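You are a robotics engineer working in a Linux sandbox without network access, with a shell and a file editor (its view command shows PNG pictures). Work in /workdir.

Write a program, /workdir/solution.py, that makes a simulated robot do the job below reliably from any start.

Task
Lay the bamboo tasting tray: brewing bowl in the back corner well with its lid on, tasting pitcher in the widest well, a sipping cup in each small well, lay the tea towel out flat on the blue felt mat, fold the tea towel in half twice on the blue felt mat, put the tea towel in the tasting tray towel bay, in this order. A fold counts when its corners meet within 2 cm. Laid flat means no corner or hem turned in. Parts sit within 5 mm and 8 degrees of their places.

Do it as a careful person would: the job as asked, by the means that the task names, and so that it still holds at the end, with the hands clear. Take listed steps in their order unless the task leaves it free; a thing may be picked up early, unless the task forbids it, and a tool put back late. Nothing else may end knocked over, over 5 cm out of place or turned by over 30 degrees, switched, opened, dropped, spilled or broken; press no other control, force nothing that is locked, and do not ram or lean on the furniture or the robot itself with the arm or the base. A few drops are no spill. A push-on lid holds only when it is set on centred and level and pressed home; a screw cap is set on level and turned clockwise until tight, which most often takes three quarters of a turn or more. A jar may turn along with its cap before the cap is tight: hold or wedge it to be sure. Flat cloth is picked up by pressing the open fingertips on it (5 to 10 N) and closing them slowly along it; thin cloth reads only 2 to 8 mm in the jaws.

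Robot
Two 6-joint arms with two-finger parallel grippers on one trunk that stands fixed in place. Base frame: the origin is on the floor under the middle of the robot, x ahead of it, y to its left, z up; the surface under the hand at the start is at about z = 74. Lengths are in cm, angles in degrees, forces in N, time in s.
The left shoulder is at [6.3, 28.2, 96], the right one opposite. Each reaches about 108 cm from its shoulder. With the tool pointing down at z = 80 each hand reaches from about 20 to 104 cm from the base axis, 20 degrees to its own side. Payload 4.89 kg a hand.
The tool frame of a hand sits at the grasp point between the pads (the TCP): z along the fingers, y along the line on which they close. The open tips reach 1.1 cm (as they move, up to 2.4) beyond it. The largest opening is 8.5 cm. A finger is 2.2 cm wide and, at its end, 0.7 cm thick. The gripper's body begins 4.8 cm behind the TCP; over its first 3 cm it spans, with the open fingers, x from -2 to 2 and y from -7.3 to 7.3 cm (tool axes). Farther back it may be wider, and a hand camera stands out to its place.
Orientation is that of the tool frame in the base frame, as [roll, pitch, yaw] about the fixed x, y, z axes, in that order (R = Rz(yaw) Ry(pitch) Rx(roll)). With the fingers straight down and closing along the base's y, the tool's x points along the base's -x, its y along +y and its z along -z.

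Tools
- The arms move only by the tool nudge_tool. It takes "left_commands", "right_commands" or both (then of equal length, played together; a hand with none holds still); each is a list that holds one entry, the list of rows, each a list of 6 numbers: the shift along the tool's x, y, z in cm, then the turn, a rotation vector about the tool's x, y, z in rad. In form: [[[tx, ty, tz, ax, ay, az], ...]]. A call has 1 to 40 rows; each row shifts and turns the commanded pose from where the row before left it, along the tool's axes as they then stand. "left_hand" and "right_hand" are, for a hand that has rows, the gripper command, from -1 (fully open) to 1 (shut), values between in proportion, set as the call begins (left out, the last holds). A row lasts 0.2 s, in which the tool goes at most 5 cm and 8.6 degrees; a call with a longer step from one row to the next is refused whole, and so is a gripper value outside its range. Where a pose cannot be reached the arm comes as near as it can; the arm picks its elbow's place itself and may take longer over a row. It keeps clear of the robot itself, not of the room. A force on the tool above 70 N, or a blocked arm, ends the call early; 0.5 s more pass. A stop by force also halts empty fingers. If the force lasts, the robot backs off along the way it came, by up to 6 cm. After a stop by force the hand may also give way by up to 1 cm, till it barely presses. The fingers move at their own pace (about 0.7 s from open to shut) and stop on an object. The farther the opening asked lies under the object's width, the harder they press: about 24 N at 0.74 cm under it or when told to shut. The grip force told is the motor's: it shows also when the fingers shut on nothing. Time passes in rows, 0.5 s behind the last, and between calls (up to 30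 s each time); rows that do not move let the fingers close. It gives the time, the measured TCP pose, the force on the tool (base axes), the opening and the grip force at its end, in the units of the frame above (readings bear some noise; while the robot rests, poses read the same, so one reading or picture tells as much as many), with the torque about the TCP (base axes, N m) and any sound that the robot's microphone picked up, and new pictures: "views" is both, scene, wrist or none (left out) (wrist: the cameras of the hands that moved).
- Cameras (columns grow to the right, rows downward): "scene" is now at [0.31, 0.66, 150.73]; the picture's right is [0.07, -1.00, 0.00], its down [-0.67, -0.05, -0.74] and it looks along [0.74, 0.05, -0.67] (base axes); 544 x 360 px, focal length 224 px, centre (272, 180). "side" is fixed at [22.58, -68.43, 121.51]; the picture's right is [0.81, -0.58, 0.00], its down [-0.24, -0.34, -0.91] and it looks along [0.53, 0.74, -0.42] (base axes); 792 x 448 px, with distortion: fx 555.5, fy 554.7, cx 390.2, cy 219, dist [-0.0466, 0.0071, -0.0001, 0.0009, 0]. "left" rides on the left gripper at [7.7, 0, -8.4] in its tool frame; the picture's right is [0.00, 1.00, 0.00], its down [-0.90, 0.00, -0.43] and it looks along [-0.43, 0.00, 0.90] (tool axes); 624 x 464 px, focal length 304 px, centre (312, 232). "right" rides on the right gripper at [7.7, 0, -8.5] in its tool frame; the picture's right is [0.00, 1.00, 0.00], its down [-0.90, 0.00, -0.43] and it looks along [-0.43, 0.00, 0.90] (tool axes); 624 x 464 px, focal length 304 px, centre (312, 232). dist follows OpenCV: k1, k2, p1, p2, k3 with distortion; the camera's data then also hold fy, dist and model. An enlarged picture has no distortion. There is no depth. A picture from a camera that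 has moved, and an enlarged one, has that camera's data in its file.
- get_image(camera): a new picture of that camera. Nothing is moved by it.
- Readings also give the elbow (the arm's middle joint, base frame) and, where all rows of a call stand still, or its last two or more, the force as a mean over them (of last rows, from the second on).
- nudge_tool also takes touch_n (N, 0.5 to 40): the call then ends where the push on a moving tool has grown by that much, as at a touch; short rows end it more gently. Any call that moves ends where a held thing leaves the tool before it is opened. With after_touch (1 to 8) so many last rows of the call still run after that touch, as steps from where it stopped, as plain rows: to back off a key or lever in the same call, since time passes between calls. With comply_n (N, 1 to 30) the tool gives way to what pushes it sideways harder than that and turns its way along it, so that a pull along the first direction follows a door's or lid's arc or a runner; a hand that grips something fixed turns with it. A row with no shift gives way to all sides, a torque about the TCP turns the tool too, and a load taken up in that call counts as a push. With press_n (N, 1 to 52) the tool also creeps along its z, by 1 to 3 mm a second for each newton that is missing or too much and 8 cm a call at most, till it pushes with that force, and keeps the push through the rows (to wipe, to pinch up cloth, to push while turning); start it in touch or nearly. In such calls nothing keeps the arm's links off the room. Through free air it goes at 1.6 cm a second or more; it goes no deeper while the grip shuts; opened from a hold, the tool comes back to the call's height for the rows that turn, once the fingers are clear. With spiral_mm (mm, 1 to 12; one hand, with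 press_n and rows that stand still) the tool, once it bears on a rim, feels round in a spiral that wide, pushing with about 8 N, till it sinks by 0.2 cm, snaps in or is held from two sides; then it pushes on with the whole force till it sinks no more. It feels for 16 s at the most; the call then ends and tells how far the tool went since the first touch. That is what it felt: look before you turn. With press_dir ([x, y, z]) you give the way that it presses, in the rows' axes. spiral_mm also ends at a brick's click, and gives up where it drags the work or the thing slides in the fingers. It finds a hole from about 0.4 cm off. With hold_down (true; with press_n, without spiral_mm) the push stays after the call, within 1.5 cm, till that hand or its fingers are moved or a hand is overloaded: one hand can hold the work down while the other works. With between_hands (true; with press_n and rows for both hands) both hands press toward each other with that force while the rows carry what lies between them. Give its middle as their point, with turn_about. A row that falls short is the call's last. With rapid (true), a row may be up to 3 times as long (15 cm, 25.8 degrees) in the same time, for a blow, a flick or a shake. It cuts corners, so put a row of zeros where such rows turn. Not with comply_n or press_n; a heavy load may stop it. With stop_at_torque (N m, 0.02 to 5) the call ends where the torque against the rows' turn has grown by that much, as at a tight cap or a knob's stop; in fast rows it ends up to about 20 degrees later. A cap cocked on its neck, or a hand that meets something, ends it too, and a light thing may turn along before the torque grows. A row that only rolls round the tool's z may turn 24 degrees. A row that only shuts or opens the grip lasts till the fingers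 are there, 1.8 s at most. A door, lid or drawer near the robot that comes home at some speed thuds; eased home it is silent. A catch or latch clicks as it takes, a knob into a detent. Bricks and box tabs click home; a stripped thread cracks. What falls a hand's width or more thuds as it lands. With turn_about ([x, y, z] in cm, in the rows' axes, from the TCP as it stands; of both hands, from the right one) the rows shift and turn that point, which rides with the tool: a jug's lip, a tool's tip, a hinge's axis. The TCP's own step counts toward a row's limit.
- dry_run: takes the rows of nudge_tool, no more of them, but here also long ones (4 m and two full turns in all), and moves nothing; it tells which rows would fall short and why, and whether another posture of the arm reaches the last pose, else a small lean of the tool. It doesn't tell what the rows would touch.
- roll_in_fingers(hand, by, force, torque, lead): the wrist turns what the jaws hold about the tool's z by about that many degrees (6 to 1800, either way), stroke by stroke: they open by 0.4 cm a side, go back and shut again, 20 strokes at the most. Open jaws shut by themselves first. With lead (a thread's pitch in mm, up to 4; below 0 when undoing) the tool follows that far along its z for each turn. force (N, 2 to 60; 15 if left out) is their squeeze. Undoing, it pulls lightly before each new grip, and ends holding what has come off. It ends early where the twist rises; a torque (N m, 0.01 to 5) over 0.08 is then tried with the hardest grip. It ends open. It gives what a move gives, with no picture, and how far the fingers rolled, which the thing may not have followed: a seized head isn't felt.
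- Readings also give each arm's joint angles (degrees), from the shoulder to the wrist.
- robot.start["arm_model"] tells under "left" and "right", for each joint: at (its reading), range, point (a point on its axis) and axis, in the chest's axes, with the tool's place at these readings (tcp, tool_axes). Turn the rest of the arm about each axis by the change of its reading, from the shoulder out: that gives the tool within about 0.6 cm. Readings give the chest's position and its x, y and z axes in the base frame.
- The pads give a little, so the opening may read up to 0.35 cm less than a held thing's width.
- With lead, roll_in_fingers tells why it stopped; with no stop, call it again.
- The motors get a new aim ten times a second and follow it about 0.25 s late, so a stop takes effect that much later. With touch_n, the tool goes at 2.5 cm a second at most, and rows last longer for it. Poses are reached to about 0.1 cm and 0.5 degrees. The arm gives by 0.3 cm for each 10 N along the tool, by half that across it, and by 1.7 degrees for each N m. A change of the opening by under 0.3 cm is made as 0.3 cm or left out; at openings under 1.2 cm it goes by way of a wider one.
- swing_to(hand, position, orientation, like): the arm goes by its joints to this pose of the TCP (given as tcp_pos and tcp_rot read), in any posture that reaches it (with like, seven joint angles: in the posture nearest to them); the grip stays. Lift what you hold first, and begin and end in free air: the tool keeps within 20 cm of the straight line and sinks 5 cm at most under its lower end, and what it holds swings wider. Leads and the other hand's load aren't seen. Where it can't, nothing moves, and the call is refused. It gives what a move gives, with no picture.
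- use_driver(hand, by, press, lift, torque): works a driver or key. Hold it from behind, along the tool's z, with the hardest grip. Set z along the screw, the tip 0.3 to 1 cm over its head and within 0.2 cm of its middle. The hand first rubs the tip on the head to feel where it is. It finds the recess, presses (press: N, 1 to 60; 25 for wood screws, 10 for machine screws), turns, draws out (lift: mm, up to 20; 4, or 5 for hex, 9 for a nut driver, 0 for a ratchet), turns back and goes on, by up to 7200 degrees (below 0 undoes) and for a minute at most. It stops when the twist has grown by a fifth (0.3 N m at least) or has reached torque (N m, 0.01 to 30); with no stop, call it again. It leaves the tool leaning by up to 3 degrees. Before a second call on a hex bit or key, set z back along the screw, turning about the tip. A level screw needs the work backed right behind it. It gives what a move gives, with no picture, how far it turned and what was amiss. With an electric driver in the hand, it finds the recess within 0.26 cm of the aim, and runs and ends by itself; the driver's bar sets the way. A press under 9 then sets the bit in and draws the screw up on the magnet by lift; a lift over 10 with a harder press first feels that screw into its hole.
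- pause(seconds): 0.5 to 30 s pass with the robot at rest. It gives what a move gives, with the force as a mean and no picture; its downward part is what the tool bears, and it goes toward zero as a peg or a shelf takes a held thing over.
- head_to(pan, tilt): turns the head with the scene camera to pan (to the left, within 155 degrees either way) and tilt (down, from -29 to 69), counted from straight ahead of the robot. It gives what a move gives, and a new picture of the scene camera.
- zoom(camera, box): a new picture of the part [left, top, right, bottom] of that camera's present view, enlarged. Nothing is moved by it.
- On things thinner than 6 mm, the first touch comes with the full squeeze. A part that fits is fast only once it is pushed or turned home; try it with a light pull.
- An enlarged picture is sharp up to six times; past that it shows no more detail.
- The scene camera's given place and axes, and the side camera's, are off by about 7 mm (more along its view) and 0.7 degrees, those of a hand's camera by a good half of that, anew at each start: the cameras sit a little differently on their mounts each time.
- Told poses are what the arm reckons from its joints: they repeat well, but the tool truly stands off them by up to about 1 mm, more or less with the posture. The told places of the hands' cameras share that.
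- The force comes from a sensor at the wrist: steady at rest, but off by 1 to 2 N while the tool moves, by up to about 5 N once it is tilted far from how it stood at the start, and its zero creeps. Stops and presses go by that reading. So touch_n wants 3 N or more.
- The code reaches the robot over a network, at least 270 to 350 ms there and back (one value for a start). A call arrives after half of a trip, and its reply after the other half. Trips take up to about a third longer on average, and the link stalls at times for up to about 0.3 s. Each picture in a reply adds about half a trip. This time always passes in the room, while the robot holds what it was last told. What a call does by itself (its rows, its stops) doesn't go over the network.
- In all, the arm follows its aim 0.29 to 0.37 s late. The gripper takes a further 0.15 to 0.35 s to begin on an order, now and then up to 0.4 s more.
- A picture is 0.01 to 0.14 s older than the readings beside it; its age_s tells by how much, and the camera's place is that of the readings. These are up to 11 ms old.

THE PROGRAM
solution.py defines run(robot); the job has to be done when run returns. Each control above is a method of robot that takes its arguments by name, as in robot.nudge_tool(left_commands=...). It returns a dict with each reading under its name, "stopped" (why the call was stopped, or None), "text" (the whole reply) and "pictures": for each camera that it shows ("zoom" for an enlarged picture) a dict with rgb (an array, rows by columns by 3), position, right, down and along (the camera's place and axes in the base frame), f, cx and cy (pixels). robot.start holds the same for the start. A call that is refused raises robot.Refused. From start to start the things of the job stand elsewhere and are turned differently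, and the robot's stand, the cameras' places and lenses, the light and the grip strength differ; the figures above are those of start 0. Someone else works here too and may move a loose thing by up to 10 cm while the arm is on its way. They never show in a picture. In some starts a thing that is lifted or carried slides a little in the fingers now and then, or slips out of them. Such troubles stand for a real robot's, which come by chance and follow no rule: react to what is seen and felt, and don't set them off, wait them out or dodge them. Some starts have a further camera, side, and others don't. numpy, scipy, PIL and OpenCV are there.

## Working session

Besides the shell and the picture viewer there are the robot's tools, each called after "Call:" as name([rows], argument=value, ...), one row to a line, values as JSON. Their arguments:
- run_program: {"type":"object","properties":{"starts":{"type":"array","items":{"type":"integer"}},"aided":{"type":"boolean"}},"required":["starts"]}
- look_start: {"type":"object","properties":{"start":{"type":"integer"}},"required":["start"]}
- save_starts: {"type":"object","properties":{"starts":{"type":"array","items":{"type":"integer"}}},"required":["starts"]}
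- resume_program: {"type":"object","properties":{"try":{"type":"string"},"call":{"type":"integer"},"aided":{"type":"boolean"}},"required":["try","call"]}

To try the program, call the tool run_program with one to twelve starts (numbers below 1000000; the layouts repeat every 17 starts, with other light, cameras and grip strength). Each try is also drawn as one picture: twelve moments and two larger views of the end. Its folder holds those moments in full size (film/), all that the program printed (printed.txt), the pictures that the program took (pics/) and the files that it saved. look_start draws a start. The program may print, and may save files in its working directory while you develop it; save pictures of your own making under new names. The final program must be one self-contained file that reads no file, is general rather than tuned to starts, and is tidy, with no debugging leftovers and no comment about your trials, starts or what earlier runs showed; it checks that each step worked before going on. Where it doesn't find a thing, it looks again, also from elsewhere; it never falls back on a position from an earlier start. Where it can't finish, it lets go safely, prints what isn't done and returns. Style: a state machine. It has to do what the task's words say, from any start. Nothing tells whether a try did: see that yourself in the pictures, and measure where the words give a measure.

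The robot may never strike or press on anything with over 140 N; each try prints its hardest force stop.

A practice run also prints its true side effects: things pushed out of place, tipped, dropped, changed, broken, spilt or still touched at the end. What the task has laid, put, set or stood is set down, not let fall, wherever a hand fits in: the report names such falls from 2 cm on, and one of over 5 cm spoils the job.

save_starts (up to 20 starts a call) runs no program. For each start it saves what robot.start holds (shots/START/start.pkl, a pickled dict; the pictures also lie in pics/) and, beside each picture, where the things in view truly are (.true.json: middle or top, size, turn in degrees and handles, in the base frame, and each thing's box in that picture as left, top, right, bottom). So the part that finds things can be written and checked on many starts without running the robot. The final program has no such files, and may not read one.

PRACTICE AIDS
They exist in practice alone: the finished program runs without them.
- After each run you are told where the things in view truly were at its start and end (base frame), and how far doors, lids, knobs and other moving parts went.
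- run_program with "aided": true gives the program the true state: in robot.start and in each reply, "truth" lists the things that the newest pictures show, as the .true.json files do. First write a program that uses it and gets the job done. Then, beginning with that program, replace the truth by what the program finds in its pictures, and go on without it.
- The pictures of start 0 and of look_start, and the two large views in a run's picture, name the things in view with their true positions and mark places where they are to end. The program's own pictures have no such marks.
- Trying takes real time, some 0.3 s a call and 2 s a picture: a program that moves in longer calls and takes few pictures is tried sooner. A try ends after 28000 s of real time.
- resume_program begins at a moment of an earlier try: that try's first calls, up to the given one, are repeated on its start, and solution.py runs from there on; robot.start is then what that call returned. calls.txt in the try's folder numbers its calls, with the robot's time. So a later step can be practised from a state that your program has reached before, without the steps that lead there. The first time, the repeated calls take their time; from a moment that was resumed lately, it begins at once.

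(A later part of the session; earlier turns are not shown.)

```bash
cd /workdir; cat src/p0_geometry.py src/p1_robot.py
```

```text
"""Lay the bamboo tasting tray, then spread, fold and stow the tea towel.

Lengths are in cm, angles in degrees, places in the robot's base frame.
"""
from collections import Counter
from dataclasses import dataclass, replace
from functools import cached_property
from itertools import combinations, permutations, product

import cv2
import numpy as np
from scipy import ndimage
from scipy.optimize import least_squares
from scipy.spatial.transform import Rotation

HANDS = ("left", "right")
SIDE = {"left": 1.0, "right": -1.0}
UP = np.array([0.0, 0.0, 1.0])
FINGERS_DOWN = np.diag([-1.0, 1.0, -1.0])
TABLE_Z = 74.0
MAX_OPENING = 8.5
MAT_Z = TABLE_Z + 0.4
# The table top's extent about the middle of the mat, and how far the walls stand off it.
TABLE_FRONT, TABLE_BACK, TABLE_LEFT = -22.5, 32.5, 63.5
WALL_GAP = 1.7

# Colours as hue, spread of the hue and least saturation.
BLUE = (222, 25, 0.25)
BAMBOO = (36, 13, 0.28)
RED = (5, 17, 0.30)


class Trouble(Exception):
    """A step cannot be carried out."""


# ---------------------------------------------------------------- geometry

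def unit(v):
    v = np.asarray(v, float)
    return v / max(np.linalg.norm(v), 1e-9)


def dist(a, b):
    return float(np.linalg.norm(np.asarray(a, float) - b))


def heading(v):
    return float(np.degrees(np.arctan2(v[1], v[0])))


def direction(angle):
    return np.array([np.cos(np.radians(angle)), np.sin(np.radians(angle))])


def wrap(angle, period=360.0):
    return (angle + period / 2) % period - period / 2


def lifted(xy, z):
    """Points of the plane, put at height z."""
    xy = np.asarray(xy, float)[..., :2]
    return np.concatenate([xy, np.broadcast_to(z, xy.shape[:-1])[..., None]], -1)


def turn(axis, angle):
    return Rotation.from_rotvec(unit(axis) * np.radians(angle)).as_matrix()


def tool_down(yaw=0.0, lean=0.0):
    """Fingers down and closing across the heading yaw; a positive lean points them along it."""
    return turn(UP, yaw) @ turn((0, -1, 0), lean) @ FINGERS_DOWN


def tip_reach(opening):
    """How far the fingertips stand beyond the TCP."""
    return 2.4 - 5.7 * (1 - np.sqrt(1 - ((opening / 2 - 0.55) / 5.7) ** 2))


def gripper_points(position, rotation, opening):
    """Points on the outside of the fingers, the gripper's body and the camera."""
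    tip, pad = tip_reach(opening), opening / 2
    profile = [(1.1, pad, tip), (1.1, pad + 0.7, tip), (1.1, pad + 0.9, tip - 1.5), (1.1, pad + 1.3, tip - 3),
               (1.6, pad + 2.8, tip - 4.5), (2.0, pad + 3.1, -4.8), (2.0, pad / 2, -4.8), (10.0, 2.2, -8.0)]
    local = [(x * across, y * side, z) for x, y, z in profile for across in (-1, 0, 1) for side in (-1, 1)
             if x < 5 or across > 0]
    return position + np.array(local) @ rotation.T


def beads(a, b, radius, count):
    """A capsule as rows of x, y, z, radius."""
    return np.column_stack([np.linspace(a, b, count), np.full(count, radius)])


def gap(first, second):
    """The least clearance between two sets of spheres."""
    apart = np.linalg.norm(first[:, None, :3] - second[None, :, :3], axis=-1)
    return float((apart - first[:, None, 3] - second[None, :, 3]).min())


@dataclass
class Rect:
    """A rectangle in the plane; size[0] runs along the heading yaw."""
    centre: np.ndarray
    yaw: float
    size: np.ndarray

    @classmethod
    def around(cls, points):
        """The smallest rectangle round the points, with its yaw within 45 degrees of straight ahead."""
        centre, size, angle = cv2.minAreaRect(np.asarray(points, np.float32))
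        yaw = wrap(angle, 90.0)
        return cls(np.array(centre), yaw, np.array(size if round((angle - yaw) / 90) % 2 == 0 else size[::-1]))

    @property
    def axes(self):
        return np.array([direction(self.yaw), direction(self.yaw + 90)])

    def at(self, *local):
        return self.centre + np.array(local) @ self.axes

    def local(self, points):
        return (np.asarray(points, float)[..., :2] - self.centre) @ self.axes.T

    def outside(self, points):
        """How far the points lie outside the rectangle; negative inside."""
        return (np.abs(self.local(points)) - self.size / 2).max(-1)




# ---------------------------------------------------------------- arms and cameras

class Arm:
    """Closed-form kinematics of one arm, in the elbow-up posture that it starts in."""

    def __init__(self, start, hand):
        model = start["arm_model"][hand]
        point, axis = np.array(model["point"]), np.array(model["axis"])
        self.base = point[0] + start["chest position"]
        self.side = SIDE[hand]
        across = axis[1]

        def in_plane(v):
            return np.linalg.norm(v - across * (v @ across))

        self.upper = in_plane(point[3] - point[1])
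        self.fore = in_plane(point[4] - point[3])
        self.offset = abs((point[5] - point[0]) @ across)
        self.wrist_link = abs((point[6] - point[5]) @ axis[5])
        self.tool_link = abs((model["tcp"] - point[5]) @ axis[6])

    def solve(self, position, rotation):
        """The joints' places for a tool pose, the reach left over and the wrist's roll."""
        wrist = position - self.tool_link * rotation[:, 2]
        flat = (wrist - self.base)[:2]
        swing = np.degrees(np.arcsin(min(1.0, self.offset / np.linalg.norm(flat))))
        ahead = lifted(direction(heading(flat) + self.side * swing), 0.0)
        left = np.cross(UP, ahead)
        link = unit(np.cross(rotation[:, 2], left))
        knuckle = wrist - self.wrist_link * link
        end = knuckle + self.side * self.offset * left
        span = dist(end, self.base)
        along = (span ** 2 + self.upper ** 2 - self.fore ** 2) / (2 * span)
        chord = unit(end - self.base)
        rise = np.sqrt(max(self.upper ** 2 - along ** 2, 0.0))
        return dict(wrist=wrist, knuckle=knuckle, end=end, outward=self.side * left,
                    elbow=self.base + along * chord + rise * np.cross(chord, left),
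                    spare=self.upper + self.fore - span,
                    roll=np.degrees(np.arctan2(rotation[:, 1] @ link, -rotation[:, 0] @ link)))

    def reaches(self, position, rotation):
        joints = self.solve(position, rotation)
        return joints["spare"] > 0.3 and abs(joints["roll"]) < 171

    def blendable(self, position, rotation):
        """A pose as place, yaw and lean, so that blends of two never wind the wrist past its stop."""
        *_, z, w = Rotation.from_matrix(rotation @ FINGERS_DOWN).as_quat()
        ahead = heading(position - self.base) + 10 * self.side
        yaw = ahead + wrap(np.degrees(2 * np.arctan2(z, w)) - ahead)
        lean = Rotation.from_matrix(turn(UP, -yaw) @ rotation @ FINGERS_DOWN).as_rotvec()
        return np.r_[position, np.radians(yaw), lean[:2]]

    @staticmethod
    def unblended(numbers):
        spin = Rotation.from_rotvec(numbers[3] * UP) * Rotation.from_rotvec([*numbers[4:], 0.0])
        return numbers[:3], spin.as_matrix() @ FINGERS_DOWN

    def spheres(self, position, rotation):
        """The forearm, the wrist, the gripper's body and the camera."""
        j = self.solve(position, rotation)
        link = unit(j["wrist"] - j["knuckle"])

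        def on_tool(*local):
            return position + rotation @ local

        return np.vstack([
            beads(j["elbow"], j["elbow"] - 14 * j["outward"], 5.8, 3),
            beads(j["elbow"], j["end"], 4.2, 9),
            beads(j["end"] + 2 * j["outward"], j["knuckle"], 4.2, 5),
            beads(j["knuckle"] - 2 * link, j["wrist"], 4.2, 4),
            beads(j["wrist"] - 2 * rotation[:, 2], on_tool(0, 0, -11), 4.3, 5),
            beads(on_tool(0, -4.5, -6), on_tool(0, 4.5, -6), 2.6, 4),
            beads(on_tool(8, 0, -9.5), on_tool(8, 0, -9.5), 3.0, 1)])


def white_balance(rgb):
    """Gains that make the pale, bright parts of a picture grey."""
    colours = rgb[::4, ::4].reshape(-1, 3) + 1.0
    pale = colours[colours.min(1) > 0.68 * colours.max(1)]
    if len(pale) < 200:
        return np.ones(3)
    pale = pale[pale.sum(1) >= np.percentile(pale.sum(1), 60)]
    return 1 / np.median(pale / pale.mean(1, keepdims=True), 0)


@dataclass
class View:
    """A picture with the pose and the lens of its camera."""
    rgb: np.ndarray
    position: np.ndarray
    axes: np.ndarray
    focal: float
    centre: np.ndarray
    clear: np.ndarray

    @classmethod
    def of(cls, picture, gains):
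        axes = np.column_stack([picture["right"], picture["down"], picture["along"]])
        rgb = (picture["rgb"] * gains / 255).astype(np.float32)
        return cls(rgb, np.array(picture["position"], float), Rotation.from_matrix(axes).as_matrix(),
                   picture["f"], np.array([picture["cx"], picture["cy"]]), np.ones(rgb.shape[:2], np.float32))

    def without_fingers(self, position, rotation, opening=MAX_OPENING):
        """The same picture with the gripper marked as hiding what lies behind it."""
        clear = self.clear.copy()
        tip, pad = tip_reach(opening), opening / 2
        boxes = [((-2.0, 2.0), (-7.6, 7.6), (-6.5, -4.7))]
        for side in (-1, 1):
            boxes.append(((-1.35, 1.35), (side * (pad - 0.2), side * (pad + 1.0)), (-3.5, tip + 0.25)))
            boxes.append(((-1.7, 1.7), (side * (pad - 0.5), side * (pad + 3.3)), (-5.0, tip - 4.1)))
        for box in boxes:
            corners = self.project(position + np.array(list(product(*box))) @ rotation.T)
            cv2.fillConvexPoly(clear, cv2.convexHull(np.clip(corners, -9999, 9999).astype(np.int32)), 0.0)
        return replace(self, clear=clear)

    @cached_property
    def hsv(self):
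        return cv2.cvtColor(cv2.GaussianBlur(self.rgb, (0, 0), 0.8), cv2.COLOR_RGB2HSV)

    def coloured(self, colour):
        """1 where the picture shows that colour, else 0."""
        hue, spread, saturation = colour
        return ((np.abs(wrap(self.hsv[..., 0] - hue)) < spread) & (self.hsv[..., 1] > saturation)
                & (self.hsv[..., 2] > 0.07)).astype(np.float32)

    def shifted(self, error):
        """The same picture with a mounting error (cm and rad, in the camera's axes) taken out."""
        return replace(self, position=self.position + self.axes @ error[:3],
                       axes=self.axes @ Rotation.from_rotvec(error[3:6]).as_matrix())

    def project(self, points):
        local = (np.asarray(points, float) - self.position) @ self.axes
        return self.centre + self.focal * local[..., :2] / np.maximum(local[..., 2:], 1e-3)

    def rays(self, pixels):
        return lifted((np.asarray(pixels, float) - self.centre) / self.focal, 1.0) @ self.axes.T

    def on_plane(self, pixels, z):
        rays = self.rays(pixels)
        return (self.position + rays * (z - self.position[2]) / rays[..., 2:])[..., :2]

    def sample(self, image, points, outside=0.0):
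        """The values of an image of this view's size at a 2-D array of points."""
        uv = np.clip(self.project(points) - 0.5, -9, 9999).astype(np.float32)
        return cv2.remap(image, uv[..., 0], uv[..., 1], cv2.INTER_LINEAR,
                         borderMode=cv2.BORDER_CONSTANT, borderValue=(outside,) * 3)


class Body:
    """The robot's controls in terms of poses in the base frame. A path is a list of (position, rotation)."""

    def __init__(self, robot):
        self.robot = robot
        self.state = robot.start
        self.arm = {hand: Arm(robot.start, hand) for hand in HANDS}
        self.camera_error = {hand: np.zeros(6) for hand in HANDS}
        self.gains = {name: white_balance(picture["rgb"]) for name, picture in robot.start["pictures"].items()}
        self.walls = np.full(2, np.inf)

    def position(self, hand):
        return np.array(self.state[hand + "_tcp_pos"], float)

    def rotation(self, hand):
        return Rotation.from_euler("xyz", self.state[hand + "_tcp_rot"], degrees=True).as_matrix()

    def pose(self, hand):
        return self.position(hand), self.rotation(hand)

    def opening(self, hand):
        return self.state[hand + "_grip_width"]

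    def squeeze(self, hand):
        return self.state[hand + "_finger_force"]

    def force(self, hand):
        return np.array(self.state.get(hand + "_mean force", self.state[hand + "_ft_force"]), float)

    def look(self, hand):
        picture = self.robot.get_image(camera=hand)["pictures"][hand]
        view = View.of(picture, self.gains[hand]).shifted(self.camera_error[hand])
        return view.without_fingers(*self.pose(hand), self.opening(hand))

    def room(self, poses):
        """The least clearance of the arms from the walls and from each other; negative if out of reach."""
        if not all(self.arm[hand].reaches(*pose) for hand, pose in poses.items()):
            return -9.0
        balls = {hand: self.arm[hand].spheres(*poses.get(hand, self.pose(hand))) for hand in HANDS}
        return min(gap(*balls.values()), *((self.walls - balls[hand][:, :2] - balls[hand][:, 3:]).min()
                                           for hand in poses))

    def steps(self, paths, step=4.5, start=None):
        """The poses, row by row, that take the hands along their paths in step with each other."""
        now = {hand: self.arm[hand].blendable(*(start[hand] if start else self.pose(hand))) for hand in paths}
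        steps = []
        for goals in zip(*paths.values()):
            ends = {hand: self.arm[hand].blendable(*goal) for hand, goal in zip(paths, goals)}
            legs = [ends[hand] - now[hand] for hand in paths]
            count = max(max(np.linalg.norm(leg[:3]) / step, (abs(leg[3]) + np.linalg.norm(leg[4:])) / 0.148)
                        for leg in legs)
            for share in np.linspace(0, 1, int(count) + 2)[1:]:
                steps.append({hand: Arm.unblended(now[hand] + share * leg) for hand, leg in zip(paths, legs)})
            now = ends
        return steps

    def is_free(self, paths, start=None):
        return all(self.room(poses) > 0.3 for poses in self.steps(paths, start=start))

    def move(self, paths, step=4.5, opening=None, settle=0, **options):
        """Follow the paths; gives the reason if the hands did not get to their ends."""
        rows = {hand: [] for hand in paths}
        last = {hand: self.pose(hand) for hand in paths}
        for poses in self.steps(paths, step):
            for hand, (position, rotation) in poses.items():
                before, axes = last[hand]
                rows[hand].append([*((position - before) @ axes).tolist(),
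                                   *Rotation.from_matrix(axes.T @ rotation).as_rotvec().tolist()])
            last = poses
        rows = {hand: part + [[0.0] * 6] * settle for hand, part in rows.items()}
        for first in range(0, len(next(iter(rows.values()))), 40):
            call = {hand + "_commands": [part[first:first + 40]] for hand, part in rows.items()}
            if opening is not None and first == 0:
                call.update({hand + "_hand": float(1 - 2 * opening / MAX_OPENING) for hand in rows})
            self.state = self.robot.nudge_tool(**call, **options)
            if self.state["stopped"]:
                return self.state["stopped"]
        if "press_n" not in options and any(
                dist(self.position(hand), position) > 1.0 or np.trace(self.rotation(hand).T @ rotation) < 2.99
                for hand, (position, rotation) in last.items()):
            return "the arm fell short"
        return None

    def go(self, paths, **options):
        """A move through free air, which has to be possible and to arrive."""
        if not self.is_free(paths):
            raise Trouble("no free way for the arm")
        reason = self.move(paths, **options)
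        if reason:
            raise Trouble(reason)

    def travel(self, hand, pose, **options):
        """Go to a pose above the table, by way of open space where the straight way is not free."""
        here, base = self.pose(hand), self.arm[hand].base
        z = max(here[0][2], pose[0][2], TABLE_Z + 20)
        ways = [[pose]]
        for hub in (lifted(base[:2] + 72 * unit((pose[0] - base)[:2]), z), np.array([68.0, 24.0 * SIDE[hand], z])):
            ways += [[(hub, here[1]), (hub, pose[1]), pose], [(hub, tool_down()), (hub, pose[1]), pose]]
        self.go({hand: next((way for way in ways if self.is_free({hand: way})), ways[0])}, **options)

    def travel_both(self, poses, **options):
        """Both hands go to poses above the table: together if they can, else one makes way for the other."""
        if self.is_free({hand: [pose] for hand, pose in poses.items()}):
            return self.go({hand: [pose] for hand, pose in poses.items()}, **options)
        for hand in sorted(HANDS, key=lambda hand: -SIDE[hand] * self.position(hand)[1]):
            self.travel(hand, (np.array([64.0, 40.0 * SIDE[hand], TABLE_Z + 28]), tool_down()), **options)
        for hand, pose in poses.items():
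            self.travel(hand, pose, **options)

    def hold(self, hands, rows=1, **options):
        """Rows that stand still, for working the fingers or pressing."""
        return self.move({hand: [] for hand in hands}, settle=rows, **options)

    def shift(self, hands, by, **options):
        return self.move({hand: [(self.position(hand) + by, self.rotation(hand))] for hand in hands}, **options)
```

```bash
cd /workdir; cat src/p5_towel.py src/p6_cloth.py
```

```text
# ---------------------------------------------------------------- seeing the towel

TOWEL_SIZE = np.array([27.4, 29.6])


@dataclass
class Corner:
    """A tip of the towel's outline, the two ways along the outline, and how likely it is a free corner."""
    point: np.ndarray
    onward: np.ndarray
    back: np.ndarray
    score: float
    index: int = 0
    features: tuple = ()


def outward(onward):
    """The normal that points out of an anticlockwise outline."""
    return np.array([onward[1], -onward[0]])


class Towel:
    """The towel's anticlockwise outline, from pictures taken from above."""
    STEP = 0.25

    def __init__(self, views, near, z=MAT_Z + 0.15):
        self.patch = patch = Patch(near, 36.0, 0.12)
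        clear = np.array([patch.seen(view, view.clear, z) > 0.99 for view in views])
        red = np.array([patch.seen(view, view.coloured(RED), z) > 0.5 for view in views])
        mask = ndimage.binary_closing((red | ~clear).all(0) & clear.any(0), iterations=2)
        labels, count = ndimage.label(ndimage.binary_opening(ndimage.binary_fill_holes(mask), iterations=2))
        blots = [blot for blot in (labels == k + 1 for k in range(count)) if blot.sum() * patch.step ** 2 > 80]
        if not blots:
            raise Trouble("the towel is not to be seen")
        self.mask = mask = min(blots, key=lambda blot: dist(patch.points[blot].mean(0), near))
        self.area = mask.sum() * patch.step ** 2
        self.whole = (ndimage.binary_dilation(mask, iterations=4) & ~ndimage.binary_erosion(clear.any(0))).sum() < 30
        self.centre = patch.points[mask].mean(0)
        self.shades = [np.where(seen & mask, np.log(patch.seen(view, view.rgb, z).mean(-1) + 0.02), np.nan)
                       for view, seen in zip(views, clear)]
        pixels = max(cv2.findContours(mask.T.astype(np.uint8), cv2.RETR_EXTERNAL, cv2.CHAIN_APPROX_NONE)[0], key=len)
        loop = ndimage.gaussian_filter1d(patch.place(pixels[:, 0]), 1.5, axis=0, mode="wrap")
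        if cv2.contourArea(loop.astype(np.float32), oriented=True) < 0:
            loop = loop[::-1]
        way = np.r_[0, np.cumsum(np.linalg.norm(np.roll(loop, -1, 0) - loop, axis=1))]
        self.outline = np.column_stack([np.interp(np.arange(0, way[-1], self.STEP), way[:-1], part, period=way[-1])
                                        for part in loop.T])
        self.box = Rect.around(self.outline)

    def rim(self, point, normal):
        """The point, moved along the normal onto the outline close to it; None if there is none."""
        offsets = self.outline - point
        beyond = offsets @ normal
        close = (np.abs(offsets @ outward(normal)) < 1.1) & (np.abs(beyond) < 3.5)
        return point + np.percentile(beyond[close], 80) * normal if close.any() else None

    @cached_property
    def corners(self):
        """The outline's tips."""
        points = self.outline @ (1, 1j)
        bend = np.angle((np.roll(points, -8) - points) / (points - np.roll(points, 8)), deg=True)
        tips = np.nonzero((bend > 30) & (bend == ndimage.maximum_filter1d(bend, 17, mode="wrap")))[0]
        return [replace(self.corner(np.roll(points, -tip)), index=tip) for tip in tips]

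    def corner(self, points):
        """Judge the tip at the first of these points: a free corner is square, sharp, straight and evenly lit."""
        arms, middles, wobble = [], [], 0.0
        for arm in (points[3:20], points[-3:-20:-1]):
            along = np.polyfit(np.arange(len(arm)), arm, 1)[0]
            arms.append(along / abs(along))
            middles.append(arm.mean())
            wobble += ((arm - arm.mean()) / arms[-1]).imag.std()
        angle = np.angle(arms[1] / arms[0], deg=True) % 360
        meet = middles[0] + arms[0] * ((middles[1] - middles[0]) / arms[1]).imag / (arms[0] / arms[1]).imag
        blunt = abs(meet - points[0])
        point, onward, back = (np.array([v.real, v.imag]) for v in (meet if blunt < 0.6 else points[0], *arms))
        inside = (np.linalg.norm(self.patch.points - point, axis=-1) < 5) & self.inner
        patches = [shade[inside][np.isfinite(shade[inside])] for shade in self.shades]
        uneven = max([np.ptp(np.percentile(values, (2, 98))) for values in patches if len(values) > 20], default=1.0)
        score = np.exp(-((angle - 90) / 25) ** 2 - (wobble / 0.3) ** 2 - (blunt / 1.2) ** 2 - (uneven / 0.5) ** 2)
        return Corner(point, onward, back, score, 0, (angle, wobble, blunt, uneven))

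    @cached_property
    def inner(self):
        return ndimage.binary_erosion(self.mask, iterations=3)

    def hems(self):
        """Pairs of tips in anticlockwise order, each with the likelihood that they are the ends of one hem."""
        pairs = []
        for first, second in permutations(self.corners, 2):
            span = dist(first.point, second.point)
            way = (second.index - first.index) % len(self.outline) * self.STEP
            if 13 < span < TOWEL_SIZE[1] + 1.5 and way < len(self.outline) * self.STEP / 2:
                shape = (max(TOWEL_SIZE[0] - span, 0) / 9) ** 2 + ((way - span) / 6) ** 2
                pairs.append(((first.score + 0.08) * (second.score + 0.08) * np.exp(-shape), first, second))
        return sorted(pairs, key=lambda pair: -pair[0])

    @cached_property
    def quad(self):
        """The outline's points that lie farthest into the corners of its box, anticlockwise from the far right."""
        return np.array([self.outline[np.argmax(self.box.local(self.outline) @ signs)]
                         for signs in ((1, -1), (1, 1), (-1, 1), (-1, -1))])

    @cached_property
    def sides(self):
        return np.linalg.norm(np.roll(self.quad, -1, 0) - self.quad, axis=1)

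    def bluntness(self):
        return np.array([min(self.corners, key=lambda corner: dist(corner.point, point)).features[2] for point in self.quad])

# ---------------------------------------------------------------- handling the towel

PINCH_FORCE = 7.0
HEM_OPENING, HEM_INSET = 3.6, 0.8
FOLD_INSET = 1.6
PINCH_ALONG = 1.6
RELEASE_OPENING = 5.5
LAY_HEIGHT = 1.4
FLIP_WORTH = 0.25
FOLD_HEIGHT, FOLD_LEAN = 1.2, 20.0


def by_tips(tips, rotation, opening=0.0):
    """The tool's pose that puts the fingertips at a point."""
    return tips - tip_reach(opening) * rotation[:, 2], rotation


def as_paths(stations):
    """A list of poses for each hand, from a list of stations that each give all hands' poses."""
    return {hand: [station[hand] for station in stations] for hand in stations[0]}


def all_raised(poses, by):
    return {hand: raised(pose, by) for hand, pose in poses.items()}


def splay(span):
    """How far hands that close together lean apart, to leave room for the wrists."""
    return max(14.5 - span, 0.0) * 2.0


@dataclass
class Pinch:
    """Where a hand takes the cloth: the middle between the fingertips and the heading across which they close."""
    point: np.ndarray
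    yaw: float
    lean: float
    pose: tuple
    opening: float


class Cloth:
    """Looking at the towel, pinching it and moving it, with one hand or both."""

    def __init__(self, body, mat):
        self.body, self.mat = body, mat

    def tips(self, hand):
        position, rotation = self.body.pose(hand)
        return position + tip_reach(self.body.opening(hand)) * rotation[:, 2]

    def reaching(self, hand, tips, rotation):
        """The pose with shut fingertips at a point, leaning away from the arm's base as far as it has to."""
        arm = self.body.arm[hand]
        axis = np.cross(lifted(tips - arm.base, 0.0), UP)
        poses = (by_tips(tips, turn(axis, lean) @ rotation) for lean in range(0, 50, 2))
        return next((pose for pose in poses if arm.solve(*pose)["spare"] > 1.2), by_tips(tips, rotation))

    def look(self, near, z=MAT_Z + 0.15):
        """The towel as both hands see it from either side of a place."""
        body = self.body
        x, y = min(near[0], self.mat.centre[0]) - 2, near[1]
        poses = {hand: self.reaching(hand, np.array([x, y + 11 * SIDE[hand], TABLE_Z + 27]), tool_down(-90 * SIDE[hand]))
                 for hand in HANDS}
        body.travel_both(poses, opening=MAX_OPENING, settle=1)
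        self.views = [body.look(hand) for hand in HANDS]
        return Towel(self.views, near, z)

    # ---- pinching

    def pinch_on_rim(self, hand, towel, point, normal, yaw, opening, inset, best_lean=0.0):
        """Open fingertips that far inside the cloth's rim, closing across the heading yaw; None if out of reach."""
        arm, rim = self.body.arm[hand], towel.rim(point, normal)
        if rim is None:
            return None
        point = rim - inset * normal
        z = MAT_Z if self.mat.outside(point) < 1 else TABLE_Z
        for lean in sorted(range(-36, 37, 2), key=lambda lean: abs(lean - best_lean)):
            rotation = tool_down(yaw, lean)
            pose = by_tips(lifted(point, z + 1.1 * abs(rotation[2, 0])), rotation, opening)
            if all(arm.reaches(*raised(pose, by)) for by in (-0.5, 5.0)) and arm.solve(*pose)["spare"] > 0.7:
                return Pinch(point, yaw, lean, pose, opening)
        return None

    def take(self, pinches):
        """Press the open fingertips on the cloth and close them along it."""
        body, hands = self.body, list(pinches)
        body.move({hand: [raised(pinch.pose, 0.5)] for hand, pinch in pinches.items()}, step=0.5, touch_n=4)
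        for _ in range(3):
            body.hold(hands, rows=4, press_n=PINCH_FORCE)
            if all(body.force(hand)[2] > PINCH_FORCE / 2 for hand in hands):
                break
        body.hold(hands, rows=2, opening=0.0, press_n=PINCH_FORCE)
        body.shift(hands, 0.6 * UP, step=0.4)
        for hand in hands:
            if self.holds(hand) and body.squeeze(hand) < 12:
                body.hold([hand], opening=body.opening(hand) + 0.35)
                body.hold([hand], rows=2, opening=0.0)
        if not all(self.holds(hand) for hand in hands):
            raise Trouble("the fingers did not catch the towel")

    def holds(self, hand):
        return 0.05 < self.body.opening(hand) < 2.5 and self.body.squeeze(hand) > 1.5

    def carry(self, stations, step=2.2, settle=1):
        self.body.go(as_paths(stations), step=step, settle=settle)
        if not all(self.holds(hand) for hand in stations[0]):
            raise Trouble("the towel has left the fingers")

    def release(self, hands, away=np.zeros(3)):
        body = self.body
        body.hold(hands, rows=2, opening=RELEASE_OPENING)
        body.move({hand: [(body.position(hand) + by, body.rotation(hand)) for by in (away + UP, away + 8 * UP)]
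                   for hand in hands}, step=2.0)

    # ---- spreading

    def abreast(self, middle, z, span, turns, line=90.0, lean=0.0, splays=None):
        """Both hands on a line of that heading from the right hand to the left one, leaning about it."""
        along = direction(line)
        return {hand: self.reaching(hand, lifted(middle + SIDE[hand] * span / 2 * along, MAT_Z + z),
                                    turn(lifted(along, 0.0), lean) @ tool_down(line + turns[hand], splays[hand] if splays else splay(span)))
                for hand in HANDS}

    def lift_stations(self, pinches, turns):
        left, right = (pinches[hand].point for hand in HANDS)
        middle, span, line = (left + right) / 2, dist(left, right) - 0.5, heading(left - right)
        return [self.abreast(middle + share * (self.mat.centre - middle), 6 + 25 * share, span, turns,
                             line + share * wrap(90 - line)) for share in np.linspace(0, 1, 5)]

    def lay_stations(self, span, turns):
        """The hanging towel touches down beyond the mat's middle and is drawn out towards the robot."""
        return [self.abreast(self.mat.centre + (x, 0), z, span, turns)
                for x, z in ((22, 29), (17, 23), (-10.5, 5), (-14.2, LAY_HEIGHT))]

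    def plan_spread(self, towel, shunned=()):
        """The best hem to lift the towel by, as each hand's pinch and its turn against the hem."""
        best = (0.0, None, None)
        for merit, first, second in towel.hems():
            ends = [(first.point + PINCH_ALONG * first.onward, outward(first.onward), heading(first.onward)),
                    (second.point + PINCH_ALONG * second.back, -outward(second.back), heading(second.back))]
            for flipped, halves in product((False, True), product((0, 180), repeat=2)):
                worth = merit * (FLIP_WORTH if flipped else 1.0) * 0.97 ** (sum(halves) / 180)
                if worth <= best[0]:
                    continue
                pinches = {hand: self.pinch_on_rim(hand, towel, point, normal, yaw + half, HEM_OPENING, HEM_INSET)
                           for hand, (point, normal, yaw), half in zip(HANDS, ends[::-1] if flipped else ends, halves)}
                if None in pinches.values():
                    continue
                turns = {"left": 180 + halves[0], "right": halves[1]}
                poses = {hand: pinch.pose for hand, pinch in pinches.items()}
                stations = [poses, *self.lift_stations(pinches, turns), *self.lay_stations(26.0, turns)]
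                if self.body.is_free(as_paths(stations), start=all_raised(poses, 5)):
                    best = (worth, pinches, turns)
        if best[1] is None:
            raise Trouble("no way to take the towel")
        return best[1:]

    def pull(self):
        """How hard the towel draws the hands together."""
        self.body.hold(HANDS, rows=3)
        return (self.body.force("right") - self.body.force("left"))[1] / 2

    def stretch(self, turns):
        """Part the hands till the hem between them is just taut; gives their distance."""
        span, slack = dist(self.tips("left"), self.tips("right")), self.pull()
        while span < 31:
            span += 1.0
            self.carry([self.abreast(self.mat.centre, 31, span, turns)], step=0.4, settle=0)
            pull = self.pull() - slack
            if pull > 0.9:
                return span - pull / 2.2
        return span

    # ---- folding

    def plan_fold(self, towel, side, turns, opening):
        """Pinches at both ends of the line from the middle of a side of the towel to the middle of the opposite one."""
        corners = np.roll(towel.quad, -side, 0)
        ends = {"left": corners[:2].mean(0), "right": corners[2:].mean(0)}
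        line = heading(ends["left"] - ends["right"])
        pinches = {hand: self.pinch_on_rim(hand, towel, end, SIDE[hand] * direction(line), line + turns[hand], opening,
                                           FOLD_INSET, splay(dist(*ends.values()) - 2 * FOLD_INSET))
                   for hand, end in ends.items()}
        if None in pinches.values():
            raise Trouble("the towel is out of reach")
        return pinches

    def drape_stations(self, ends, turns, drop, goal, line, way, floor=MAT_Z):
        """Lift the towel by its fold line till it hangs, and draw it down sideways so that the line ends at the goal."""
        left, right = (ends[hand] for hand in HANDS)
        middle, span, start = (left + right)[:2] / 2, dist(left, right) - 0.3, heading(left - right)
        ahead, top = way * direction(line - 90), floor - MAT_Z + drop + 2.0
        above = goal - (drop + 5) * ahead
        stations = [self.abreast(middle, z, span, turns, start) for z in (max(end[2] for end in ends.values()) - MAT_Z + 1, top)]
        stations += [self.abreast(middle + share * (above - middle), top, span, turns, start + share * wrap(line - start))
                     for share in (0.25, 0.5, 0.75, 1.0)]
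        return stations + [self.abreast(goal - back * ahead, floor - MAT_Z + z, span, turns, line, way * share * FOLD_LEAN)
                           for back, z, share in ((drop + 1, drop - 1.0, 0.0), (3.5, 3.5, 1.0), (0.0, FOLD_HEIGHT, 1.0))]
```

```bash
cd /workdir; cat dev/dbg.py dev/tw.py dev/common.py dev/fold1.py dev/e16.py; cat tools/exp.sh tools/g.sh
```

```text
# ---- development helpers
import pickle, time, builtins, re
_T0 = time.time()
def log(*a):
    with open('log.txt', 'a') as f: f.write(' '.join(str(x) for x in a) + '\n')
def print(*a): log('PRINT', *a)
np.set_printoptions(precision=2, suppress=True, linewidth=200)
class Spy:
    def __init__(s, robot):
        s._r = robot; s.start = robot.start; s.Refused = robot.Refused; s.n = 0; s.truth = {}; s.tw = None; s.seen = {}; s._note(robot.start)
    def _note(s, r):
        for t in r.get('truth') or []:
            s.truth[t['name']] = t
            if 'centre' in t and t['name'] != 'tea towel':
                old = s.seen.setdefault(t['name'], [])
                key = [*t['centre'], t.get('tilt', 0) / 10]
                if s.n and old and 'shirt' not in t['name'] and min(np.linalg.norm(np.array(o) - key) for o in old) > 0.25: log('      MOVED', t['name'], t['centre'], t['yaw'], t.get('tilt'))
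                old.append(key)
            if t['name'] == 'tea towel':
                if s.tw is None or t['own_corners'] != s.tw['own_corners']: log('      tw', t['own_corners'], t['top_z'], t['lies_open'])
                s.tw = t
    def __getattr__(s, name):
        f = getattr(s._r, name)
        def g(**k):
            r = f(**k); s.n += 1; s.last = r
            if name == 'nudge_tool':
                hs = [h for h in ('left', 'right') if h + '_commands' in k]
                o = {a: b for a, b in k.items() if a in ('press_n', 'touch_n', 'spiral_mm')}
                log(f"  [{s.n} t={r['time_s']} {time.time()-_T0:.0f}s n={len(k[hs[0]+'_commands'][0])} {o or ''}]", *[f"{h[0]} {r[h+'_tcp_pos']} F{r[h+'_ft_force']} w={r[h+'_grip_width']} g={r[h+'_finger_force']}" for h in hs], (r['stopped'] or '')[:90])
                for l in r['text'].split('\n'):
                    if l.split(':')[0] not in r and not l.startswith('stopped'): log('      >', l[:200])
            elif name == 'dry_run': log(f"  [{s.n} dry]", r['text'][:200])
            elif name != 'get_image': log(f"  [{s.n} {name}]")
            else: log(f"  [{s.n} pic {k['camera']}]")
            s._note(r)
            return r
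        return g
def which(robot):
    return int(np.argmin(np.linalg.norm(np.array([[70.15, 30.19, 101.57], [63.51, 34.08, 103.96], [52.51, 30.75, 98.34], [56.02, 32.42, 102.75], [63.52, 26.09, 102.34], [67.89, 40.35, 104.45], [52.42, 29.17, 98.96], [69.75, 31.92, 101.77], [66.79, 31.86, 104.71], [67.82, 31.49, 98.75], [56.86, 23.07, 106.98], [53.35, 32.15, 99.97], [59.67, 20.04, 105.21], [66.89, 32.83, 103.63], [65.36, 34.39, 104.49], [56.09, 25.23, 99.61], [64.35, 37.31, 106.19]]) - robot.start['left_tcp_pos'], axis=1)))

def setup(robot, cal=True):
    r=Spy(robot); j=Job(r)
    for h in HANDS: j.body.gains.setdefault(h,np.ones(3))
    if cal:
        j.find_mat(); j.calibrate_cameras()
    else:
        j.mat=Rect(np.array([81,-5.5]),0.,np.array([36.,35.])); j.body.walls=j.mat.centre+(TABLE_BACK,TABLE_LEFT)+WALL_GAP
    log('CAL',{h:e.round(5).tolist() for h,e in j.body.camera_error.items()})
    return r,j,j.body,Cloth(j.body,j.mat)
def own(r): return np.array(r.tw['own_corners']) if r.tw else np.zeros((4,3))
def snap(r,c,t,name,marks=(),at=None,half=(22,24)):
    P=Patch(c.mat.centre if at is None else at,half,0.1); ims=[P.seen(v,v.rgb,MAT_Z) for v in c.views]; cl=[P.seen(v,v.clear,MAT_Z)[...,None] for v in c.views]
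    im=np.clip(255*sum(i*k for i,k in zip(ims,cl))/np.maximum(sum(cl),1e-3),0,255).astype(np.uint8)[::-1,::-1,::-1].copy()
    def px(p): q=(np.asarray(p)[:2]-P.low)/P.step; return int(im.shape[1]-1-q[1]),int(im.shape[0]-1-q[0])
    for k,p in enumerate(own(r)): cv2.circle(im,px(p),4,(0,255,255),1)
    for k in t.corners: cv2.putText(im,'%.2f'%k.score,px(k.point),0,.5,(255,255,255),1); cv2.circle(im,px(k.point),2,(255,255,255),-1)
    for p in marks: cv2.drawMarker(im,px(p),(0,255,0),0,10,2)
    if r.tw: cv2.putText(im,'%d%% z%.1f'%(100*r.tw['lies_open'],r.tw['top_z']),(5,im.shape[0]-8),0,.7,(0,255,255),2)
    cv2.imwrite('v_%03d_%s.png'%(r.n,name),im)
    log('LOOK',r.n,name,'area %.0f'%t.area,t.box.centre,round(t.box.yaw,1),t.box.size,t.sides,t.bluntness(),t.whole,'own',own(r).tolist(),r.tw and r.tw['lies_open'],r.tw and r.tw['top_z'])
def jaw(r,h,name):
    p=r.zoom(camera=h,box=[192,150,432,330])['pictures']['zoom']
    cv2.imwrite('j_%03d_%s_%s.png'%(r.n,name,h[0]),p['rgb'][...,::-1])
def true_tray(r):
    t=r.truth['bamboo tasting tray']; return Rect(np.array(t['centre'][:2]),t['yaw']+90,TRAY_SIZE)
import traceback
def isflat(t):
    return t.area>.95*TOWEL_SIZE.prod() and t.bluntness().max()<1.2
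def hover(c,P): c.body.travel_both({h:raised(p.pose,5) for h,p in P.items()},opening=next(iter(P.values())).opening)
G_={}
def dev_hook(name,pinches):
    r,c=G_['r'],G_['c']; r.get_image(camera='left')
    log(name,{h:c.tips(h) for h in pinches},own(r).tolist())
def spread(r,c):
    b=c.body; near=np.array([77.4,-31.9])
    for it in range(5):
        t=c.look(near); near=t.centre
        if isflat(t) or it==4: snap(r,c,t,f'it{it}',at=near); break
        P,turns=c.plan_spread(t); snap(r,c,t,f'it{it}',[p.point for p in P.values()],at=near)
        log('PLAN',{h:(p.point,round(p.yaw)) for h,p in P.items()},turns)
        try:
            hover(c,P); c.take(P); log('PINCH',[(b.opening(h),b.squeeze(h)) for h in HANDS])
            c.carry(c.lift_stations(P,turns),step=2.5); span=c.stretch(turns)
            near=c.mat.centre; c.carry(c.lay_stations(span,turns))
        except Trouble as e:
            log('TROUBLE',e,[(b.opening(h),b.squeeze(h)) for h in HANDS])
            if b.position('left')[2]>85: b.move(as_paths(c.lay_stations(22,turns)),step=2.5); near=c.mat.centre
        c.release(HANDS)
    return t
def gaps(r):
    O=own(r); return {f'{a}{b}':(round(dist(O[a,:2],O[b,:2]),1),round(dist(O[a],O[b]),1)) for a,b in combinations(range(4),2) if dist(O[a],O[b])<9}
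def run(robot):
    try: run2(robot)
    except Exception: log('CRASH',traceback.format_exc()[-700:])
def scene(r,name):
    p=r.zoom(camera='scene',box=[200,100,380,235])['pictures']['zoom']
    cv2.imwrite('s_%03d_%s.png'%(r.n,name),p['rgb'][...,::-1])
def let_out(c,hands,op=2.6):
    b=c.body; b.hold(hands,rows=2,opening=op)
    b.move({h:[(b.position(h)-3*b.rotation(h)[:,2],b.rotation(h)),(b.position(h)-3*b.rotation(h)[:,2]+5*UP,b.rotation(h))] for h in hands},step=1.5)
def tips(c): return {h:c.tips(h) for h in HANDS}
def jaws(r,name,hands=HANDS):
    for h in hands: jaw(r,h,name)
def drape(c,ends,turns,splays,drop,goal,line,way,floor=MAT_Z,drag=5,lean=15,height=1.3):
    left,right=(ends[h] for h in HANDS)
    middle,span,start=(left+right)[:2]/2,dist(left[:2],right[:2])-0.2,heading(left-right)
    ahead,top=way*direction(line-90),floor-MAT_Z+drop+2.5
    above=goal-(drop+drag)*ahead
    A=lambda m,z,l,ln=0.: c.abreast(m,z,span,turns,l,ln,splays)
    S=[A(middle,z,start) for z in (max(e[2] for e in ends.values())-MAT_Z+1,top)]
    S+=[A(middle+s*(above-middle),top,start+s*wrap(line-start)) for s in (.25,.5,.75,1.)]
    return S+[A(goal-back*ahead,floor-MAT_Z+z,line,way*s*lean) for back,z,s in ((drop+drag-4,drop-1.,0.),(3.5,3.5,1.),(0.,height,1.))]
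def lay(r,c,S,name,pics=True):
    c.carry(S[:6],step=2.2); scene(r,name+'hang'); log('HANG',own(r).tolist(),r.tw['top_z'],list(tips(c).values()))
    c.carry(S[6:],step=1.2); r.get_image(camera='right'); log('LAID',own(r).tolist(),gaps(r),list(tips(c).values()))
    E={h:c.body.pose(h) for h in HANDS}; let_out(c,HANDS)
    if pics: jaws(r,name+'out')
    return E
def fold_pinches(c,t,turns,op,shift,insets,leans):
    q=np.roll(t.quad,-1,0); ends={'left':q[:2].mean(0),'right':q[2:].mean(0)}; line=heading(ends['left']-ends['right'])
    return {h:c.pinch_on_rim(h,t,e+shift*direction(line-90),SIDE[h]*direction(line),line+turns[h],op,insets[h],leans[h]) for h,e in ends.items()}
def grab(c,name): b=c.body; log('GRAB',name,[(b.opening(h),b.squeeze(h)) for h in HANDS],list(tips(c).values()))
TT={'left':180,'right':0}; SP={'left':10,'right':14}
def both(c,points,z,lean):
    l,rr=points['left'],points['right']
    return c.abreast((l+rr)/2,z,dist(l,rr),TT,heading(l-rr),lean,SP)
def near_end(t,depth):
    """near corners"""
    o=t.outline; x0=o[:,0].min(); o=o[o[:,0]<x0+depth]
    return {h:o[np.argmax(-o[:,0]+SIDE[h]*o[:,1])] for h in HANDS}
def clamp(r,c,t,lean,name):
    b=c.body; edge=c.mat.centre[0]+TABLE_FRONT; K=near_end(t,8)
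    pts={h:np.array([edge-.7,K[h][1]-SIDE[h]*2.0]) for h in HANDS}
    log('CLAMP',K,pts)
    back=lambda d:{h:p-(d,0) for h,p in pts.items()}
    b.travel_both(both(c,back(6),14,lean/2),opening=7.)
    b.go(as_paths([both(c,back(6),0,lean)]),step=3.); 
    log('IN',b.move(as_paths([both(c,pts,-.3,lean)]),step=1.,touch_n=6)); jaws(r,name+'open')
    b.hold(HANDS,rows=3,opening=0.); grab(c,name); jaws(r,name+'shut')
    return K,pts
def slide_out(c):
    b=c.body; b.hold(HANDS,rows=2,opening=2.)
    b.move({h:[(b.position(h)+d,b.rotation(h)) for d in ((-3.2,0,.3),(-5,0,3),(-5,0,9))] for h in HANDS},step=1.)
def push(r,c,t,by,hand='right'):
    b=c.body; far=t.quad[:2].mean(0); o=t.outline; x=np.percentile(o[np.abs(np.abs(o[:,1]-far[1])-4.5)<1,0],85)
    other='left' if hand=='right' else 'right'; G_['j'].park(other)
    P=lambda x,z: by_tips(np.array([x,far[1],MAT_Z+z]),tool_down(0,0),MAX_OPENING) if b.arm[hand].reaches(np.array([x,far[1],MAT_Z+z+1]),tool_down()) else None
    def P(x,z):
        p,rot=c.reaching(hand,np.array([x,far[1],MAT_Z+z]),tool_down()); pose=by_tips(np.array([x,far[1],MAT_Z]),rot,MAX_OPENING)
        return raised(pose,MAT_Z+z-gripper_points(*pose,MAX_OPENING)[:,2].min())
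    b.travel(hand,P(x+2.6,6),opening=MAX_OPENING); log('DOWN',b.move({hand:[P(x+2.6,-.3)]},step=.5,touch_n=3)); 
    z=gripper_points(*b.pose(hand),MAX_OPENING)[:,2].min()-MAT_Z; log('Z',z); z=max(z,0)+.05
    b.move({hand:[P(x+2.6-s*(1.5+by),z) for s in (.25,.5,.75,1)]},step=.8); b.move({hand:[P(x+2.1-by,z+1),P(x+2.1-by,8)]},step=2)
def run2(robot):
    v=which(robot); r,j,b,c=setup(robot); G_.update(r=r,c=c,j=j); r.head_to(pan=-4,tilt=48)
    mode=['keep','press','push'][v%3]; over=[3.2,4.0][v//3%2]; lean=[-60,-75][v//6]
    log("VARIANT",mode,over,lean); edge=c.mat.centre[0]+TABLE_FRONT
    t=spread(r,c)
    if not isflat(t): return
    T={'left':180,'right':180}; P=fold_pinches(c,t,T,4.,0.,{h:1.6 for h in HANDS},{h:0 for h in HANDS}); hover(c,P); c.take(P); grab(c,'f0')
    S=drape(c,tips(c),T,None,12.8,c.mat.centre+(-2.5,7.5),180,1)
    c.carry(S[:6],step=2.2); c.carry(S[6:],step=1.2); r.get_image(camera='left'); log('LAID',own(r).tolist(),gaps(r))
    if mode=='keep':
        b.shift(HANDS,np.array([edge-over+1.6-c.tips('left')[0],0,0]),step=1.)
    let_out(c,HANDS)
    t=c.look(c.mat.centre); snap(r,c,t,'fold0',half=(28,22)); log('GAPS0',gaps(r))
    by=t.quad[2:,0].mean()-(edge-over)
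    if mode=='press':
        u=unit(t.quad[1]-t.quad[2]); pt=t.quad[2]+(by+5)*u; pt=t.rim(pt,np.array([0.,1.]))-(0,1.0)
        j.park('right'); pose=by_tips(lifted(pt,MAT_Z+.4),tool_down(-90),MAX_OPENING)
        b.travel('left',raised(pose,5),opening=MAX_OPENING); b.move({'left':[pose]},step=.5,touch_n=3); b.hold(['left'],rows=3,press_n=4)
        b.shift(['left'],np.array([-by,0,0]),step=.6,press_n=4); b.shift(['left'],8*UP,step=2.)
    if mode=='push': push(r,c,t,by)
    if mode!='keep' : t=c.look(c.mat.centre-(10,0)); snap(r,c,t,'edge',half=(28,22)); log('GAPS0b',gaps(r))
    length=(t.sides[1]+t.sides[3])/2
    K,pts=clamp(r,c,t,lean,'f1'); off={h:pts[h]-K[h] for h in HANDS}; free=length-np.mean([o[0] for o in off.values()]); half=free-length/2
    at=lambda x,z,ln: both(c,{h:np.array([x,pts[h][1]]) for h in HANDS},z,ln)
    c.carry([at(edge-.5,3,lean),at(edge+4,15,-35),at(edge+6,free+2.5,0),at(edge+3.5,free+1.5,0)],step=2.); scene(r,'f1hang'); log('HANG',own(r).tolist())
    c.carry([at(edge+7,free-3,0),at(edge+26,11,8),at(edge+29.5,10,8),at(edge+23,half-.5,-5)],step=1.5); scene(r,'f1mid')
    c.views=[b.look(h) for h in HANDS]; t=Towel(c.views,np.array([edge+15,pts['left'][1]-5])); B=near_end(t,6); snap(r,c,t,'mid',list(B.values()),half=(28,22)); log('MID',B,off,gaps(r))
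    G={h:B[h]+off[h] for h in HANDS}; mid=(G['left']+G['right'])/2; span=dist(pts['left'],pts['right']); line=heading(G['left']-G['right'])
    A=lambda back,z,ln: c.abreast(mid+back*direction(line-90),z,span,TT,line,ln,SP)
    c.carry([A(half*.45,half*.72,-25),A(1.6,4.2,-45),A(.1,2.,-55)],step=1.2); scene(r,'f1laid'); slide_out(c)
    t=c.look(c.mat.centre-(5,0)); snap(r,c,t,'fold1',half=(28,22)); log('GAPS1',gaps(r))
    push(r,c,t,t.quad[2:,0].mean()-(edge-over))
    t=c.look(c.mat.centre-(15,0)); snap(r,c,t,'edge2',half=(28,22)); log('GAPS1b',gaps(r))
    K,pts=clamp(r,c,t,lean,'bay'); free=(t.sides[1]+t.sides[3])/2-over+.7; span=dist(pts['left'],pts['right'])
    bay=bay_of(true_tray(r)); A=lambda x,z,ln: c.abreast(bay.at(x,-1),z,span,TT,bay.yaw+90,ln,{'left':4,'right':20})
    c.carry([at(edge-.5,3,lean),at(edge+4,free+5,-15),A(7,free+5,-10)],step=2.); scene(r,'bayhang'); log('HANG',own(r).tolist())
    c.carry([A(6.5,free+.7,-10),A(3,free-2.5,-20),A(-2.5,4.5,-45),A(-4.3,2.6,-50)],step=1.2); slide_out(c)
    t=c.look(bay.centre,BAY_Z+.5); snap(r,c,t,'bay',at=bay.centre,half=(28,22)); log('GAPS2',gaps(r),bay.local(own(r)).round(1).tolist())
#!/bin/bash
# exp.sh file... : all src, plus helpers and the experiment
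cd /workdir; cat src/p*.py dev/dbg.py "$@" > solution.py; python3 -m py_compile solution.py && date
#!/bin/bash
# g.sh RUN pattern [width]
cd /workdir; for d in $(ls -d runs/$1_start* | sort -t t -k3 -n); do echo "== $d"; grep -E "$2" $d/log.txt | sed -E 's/array//g; s/np.float64//g; s/  +/ /g' | cut -c1-${3:-230}; done
```

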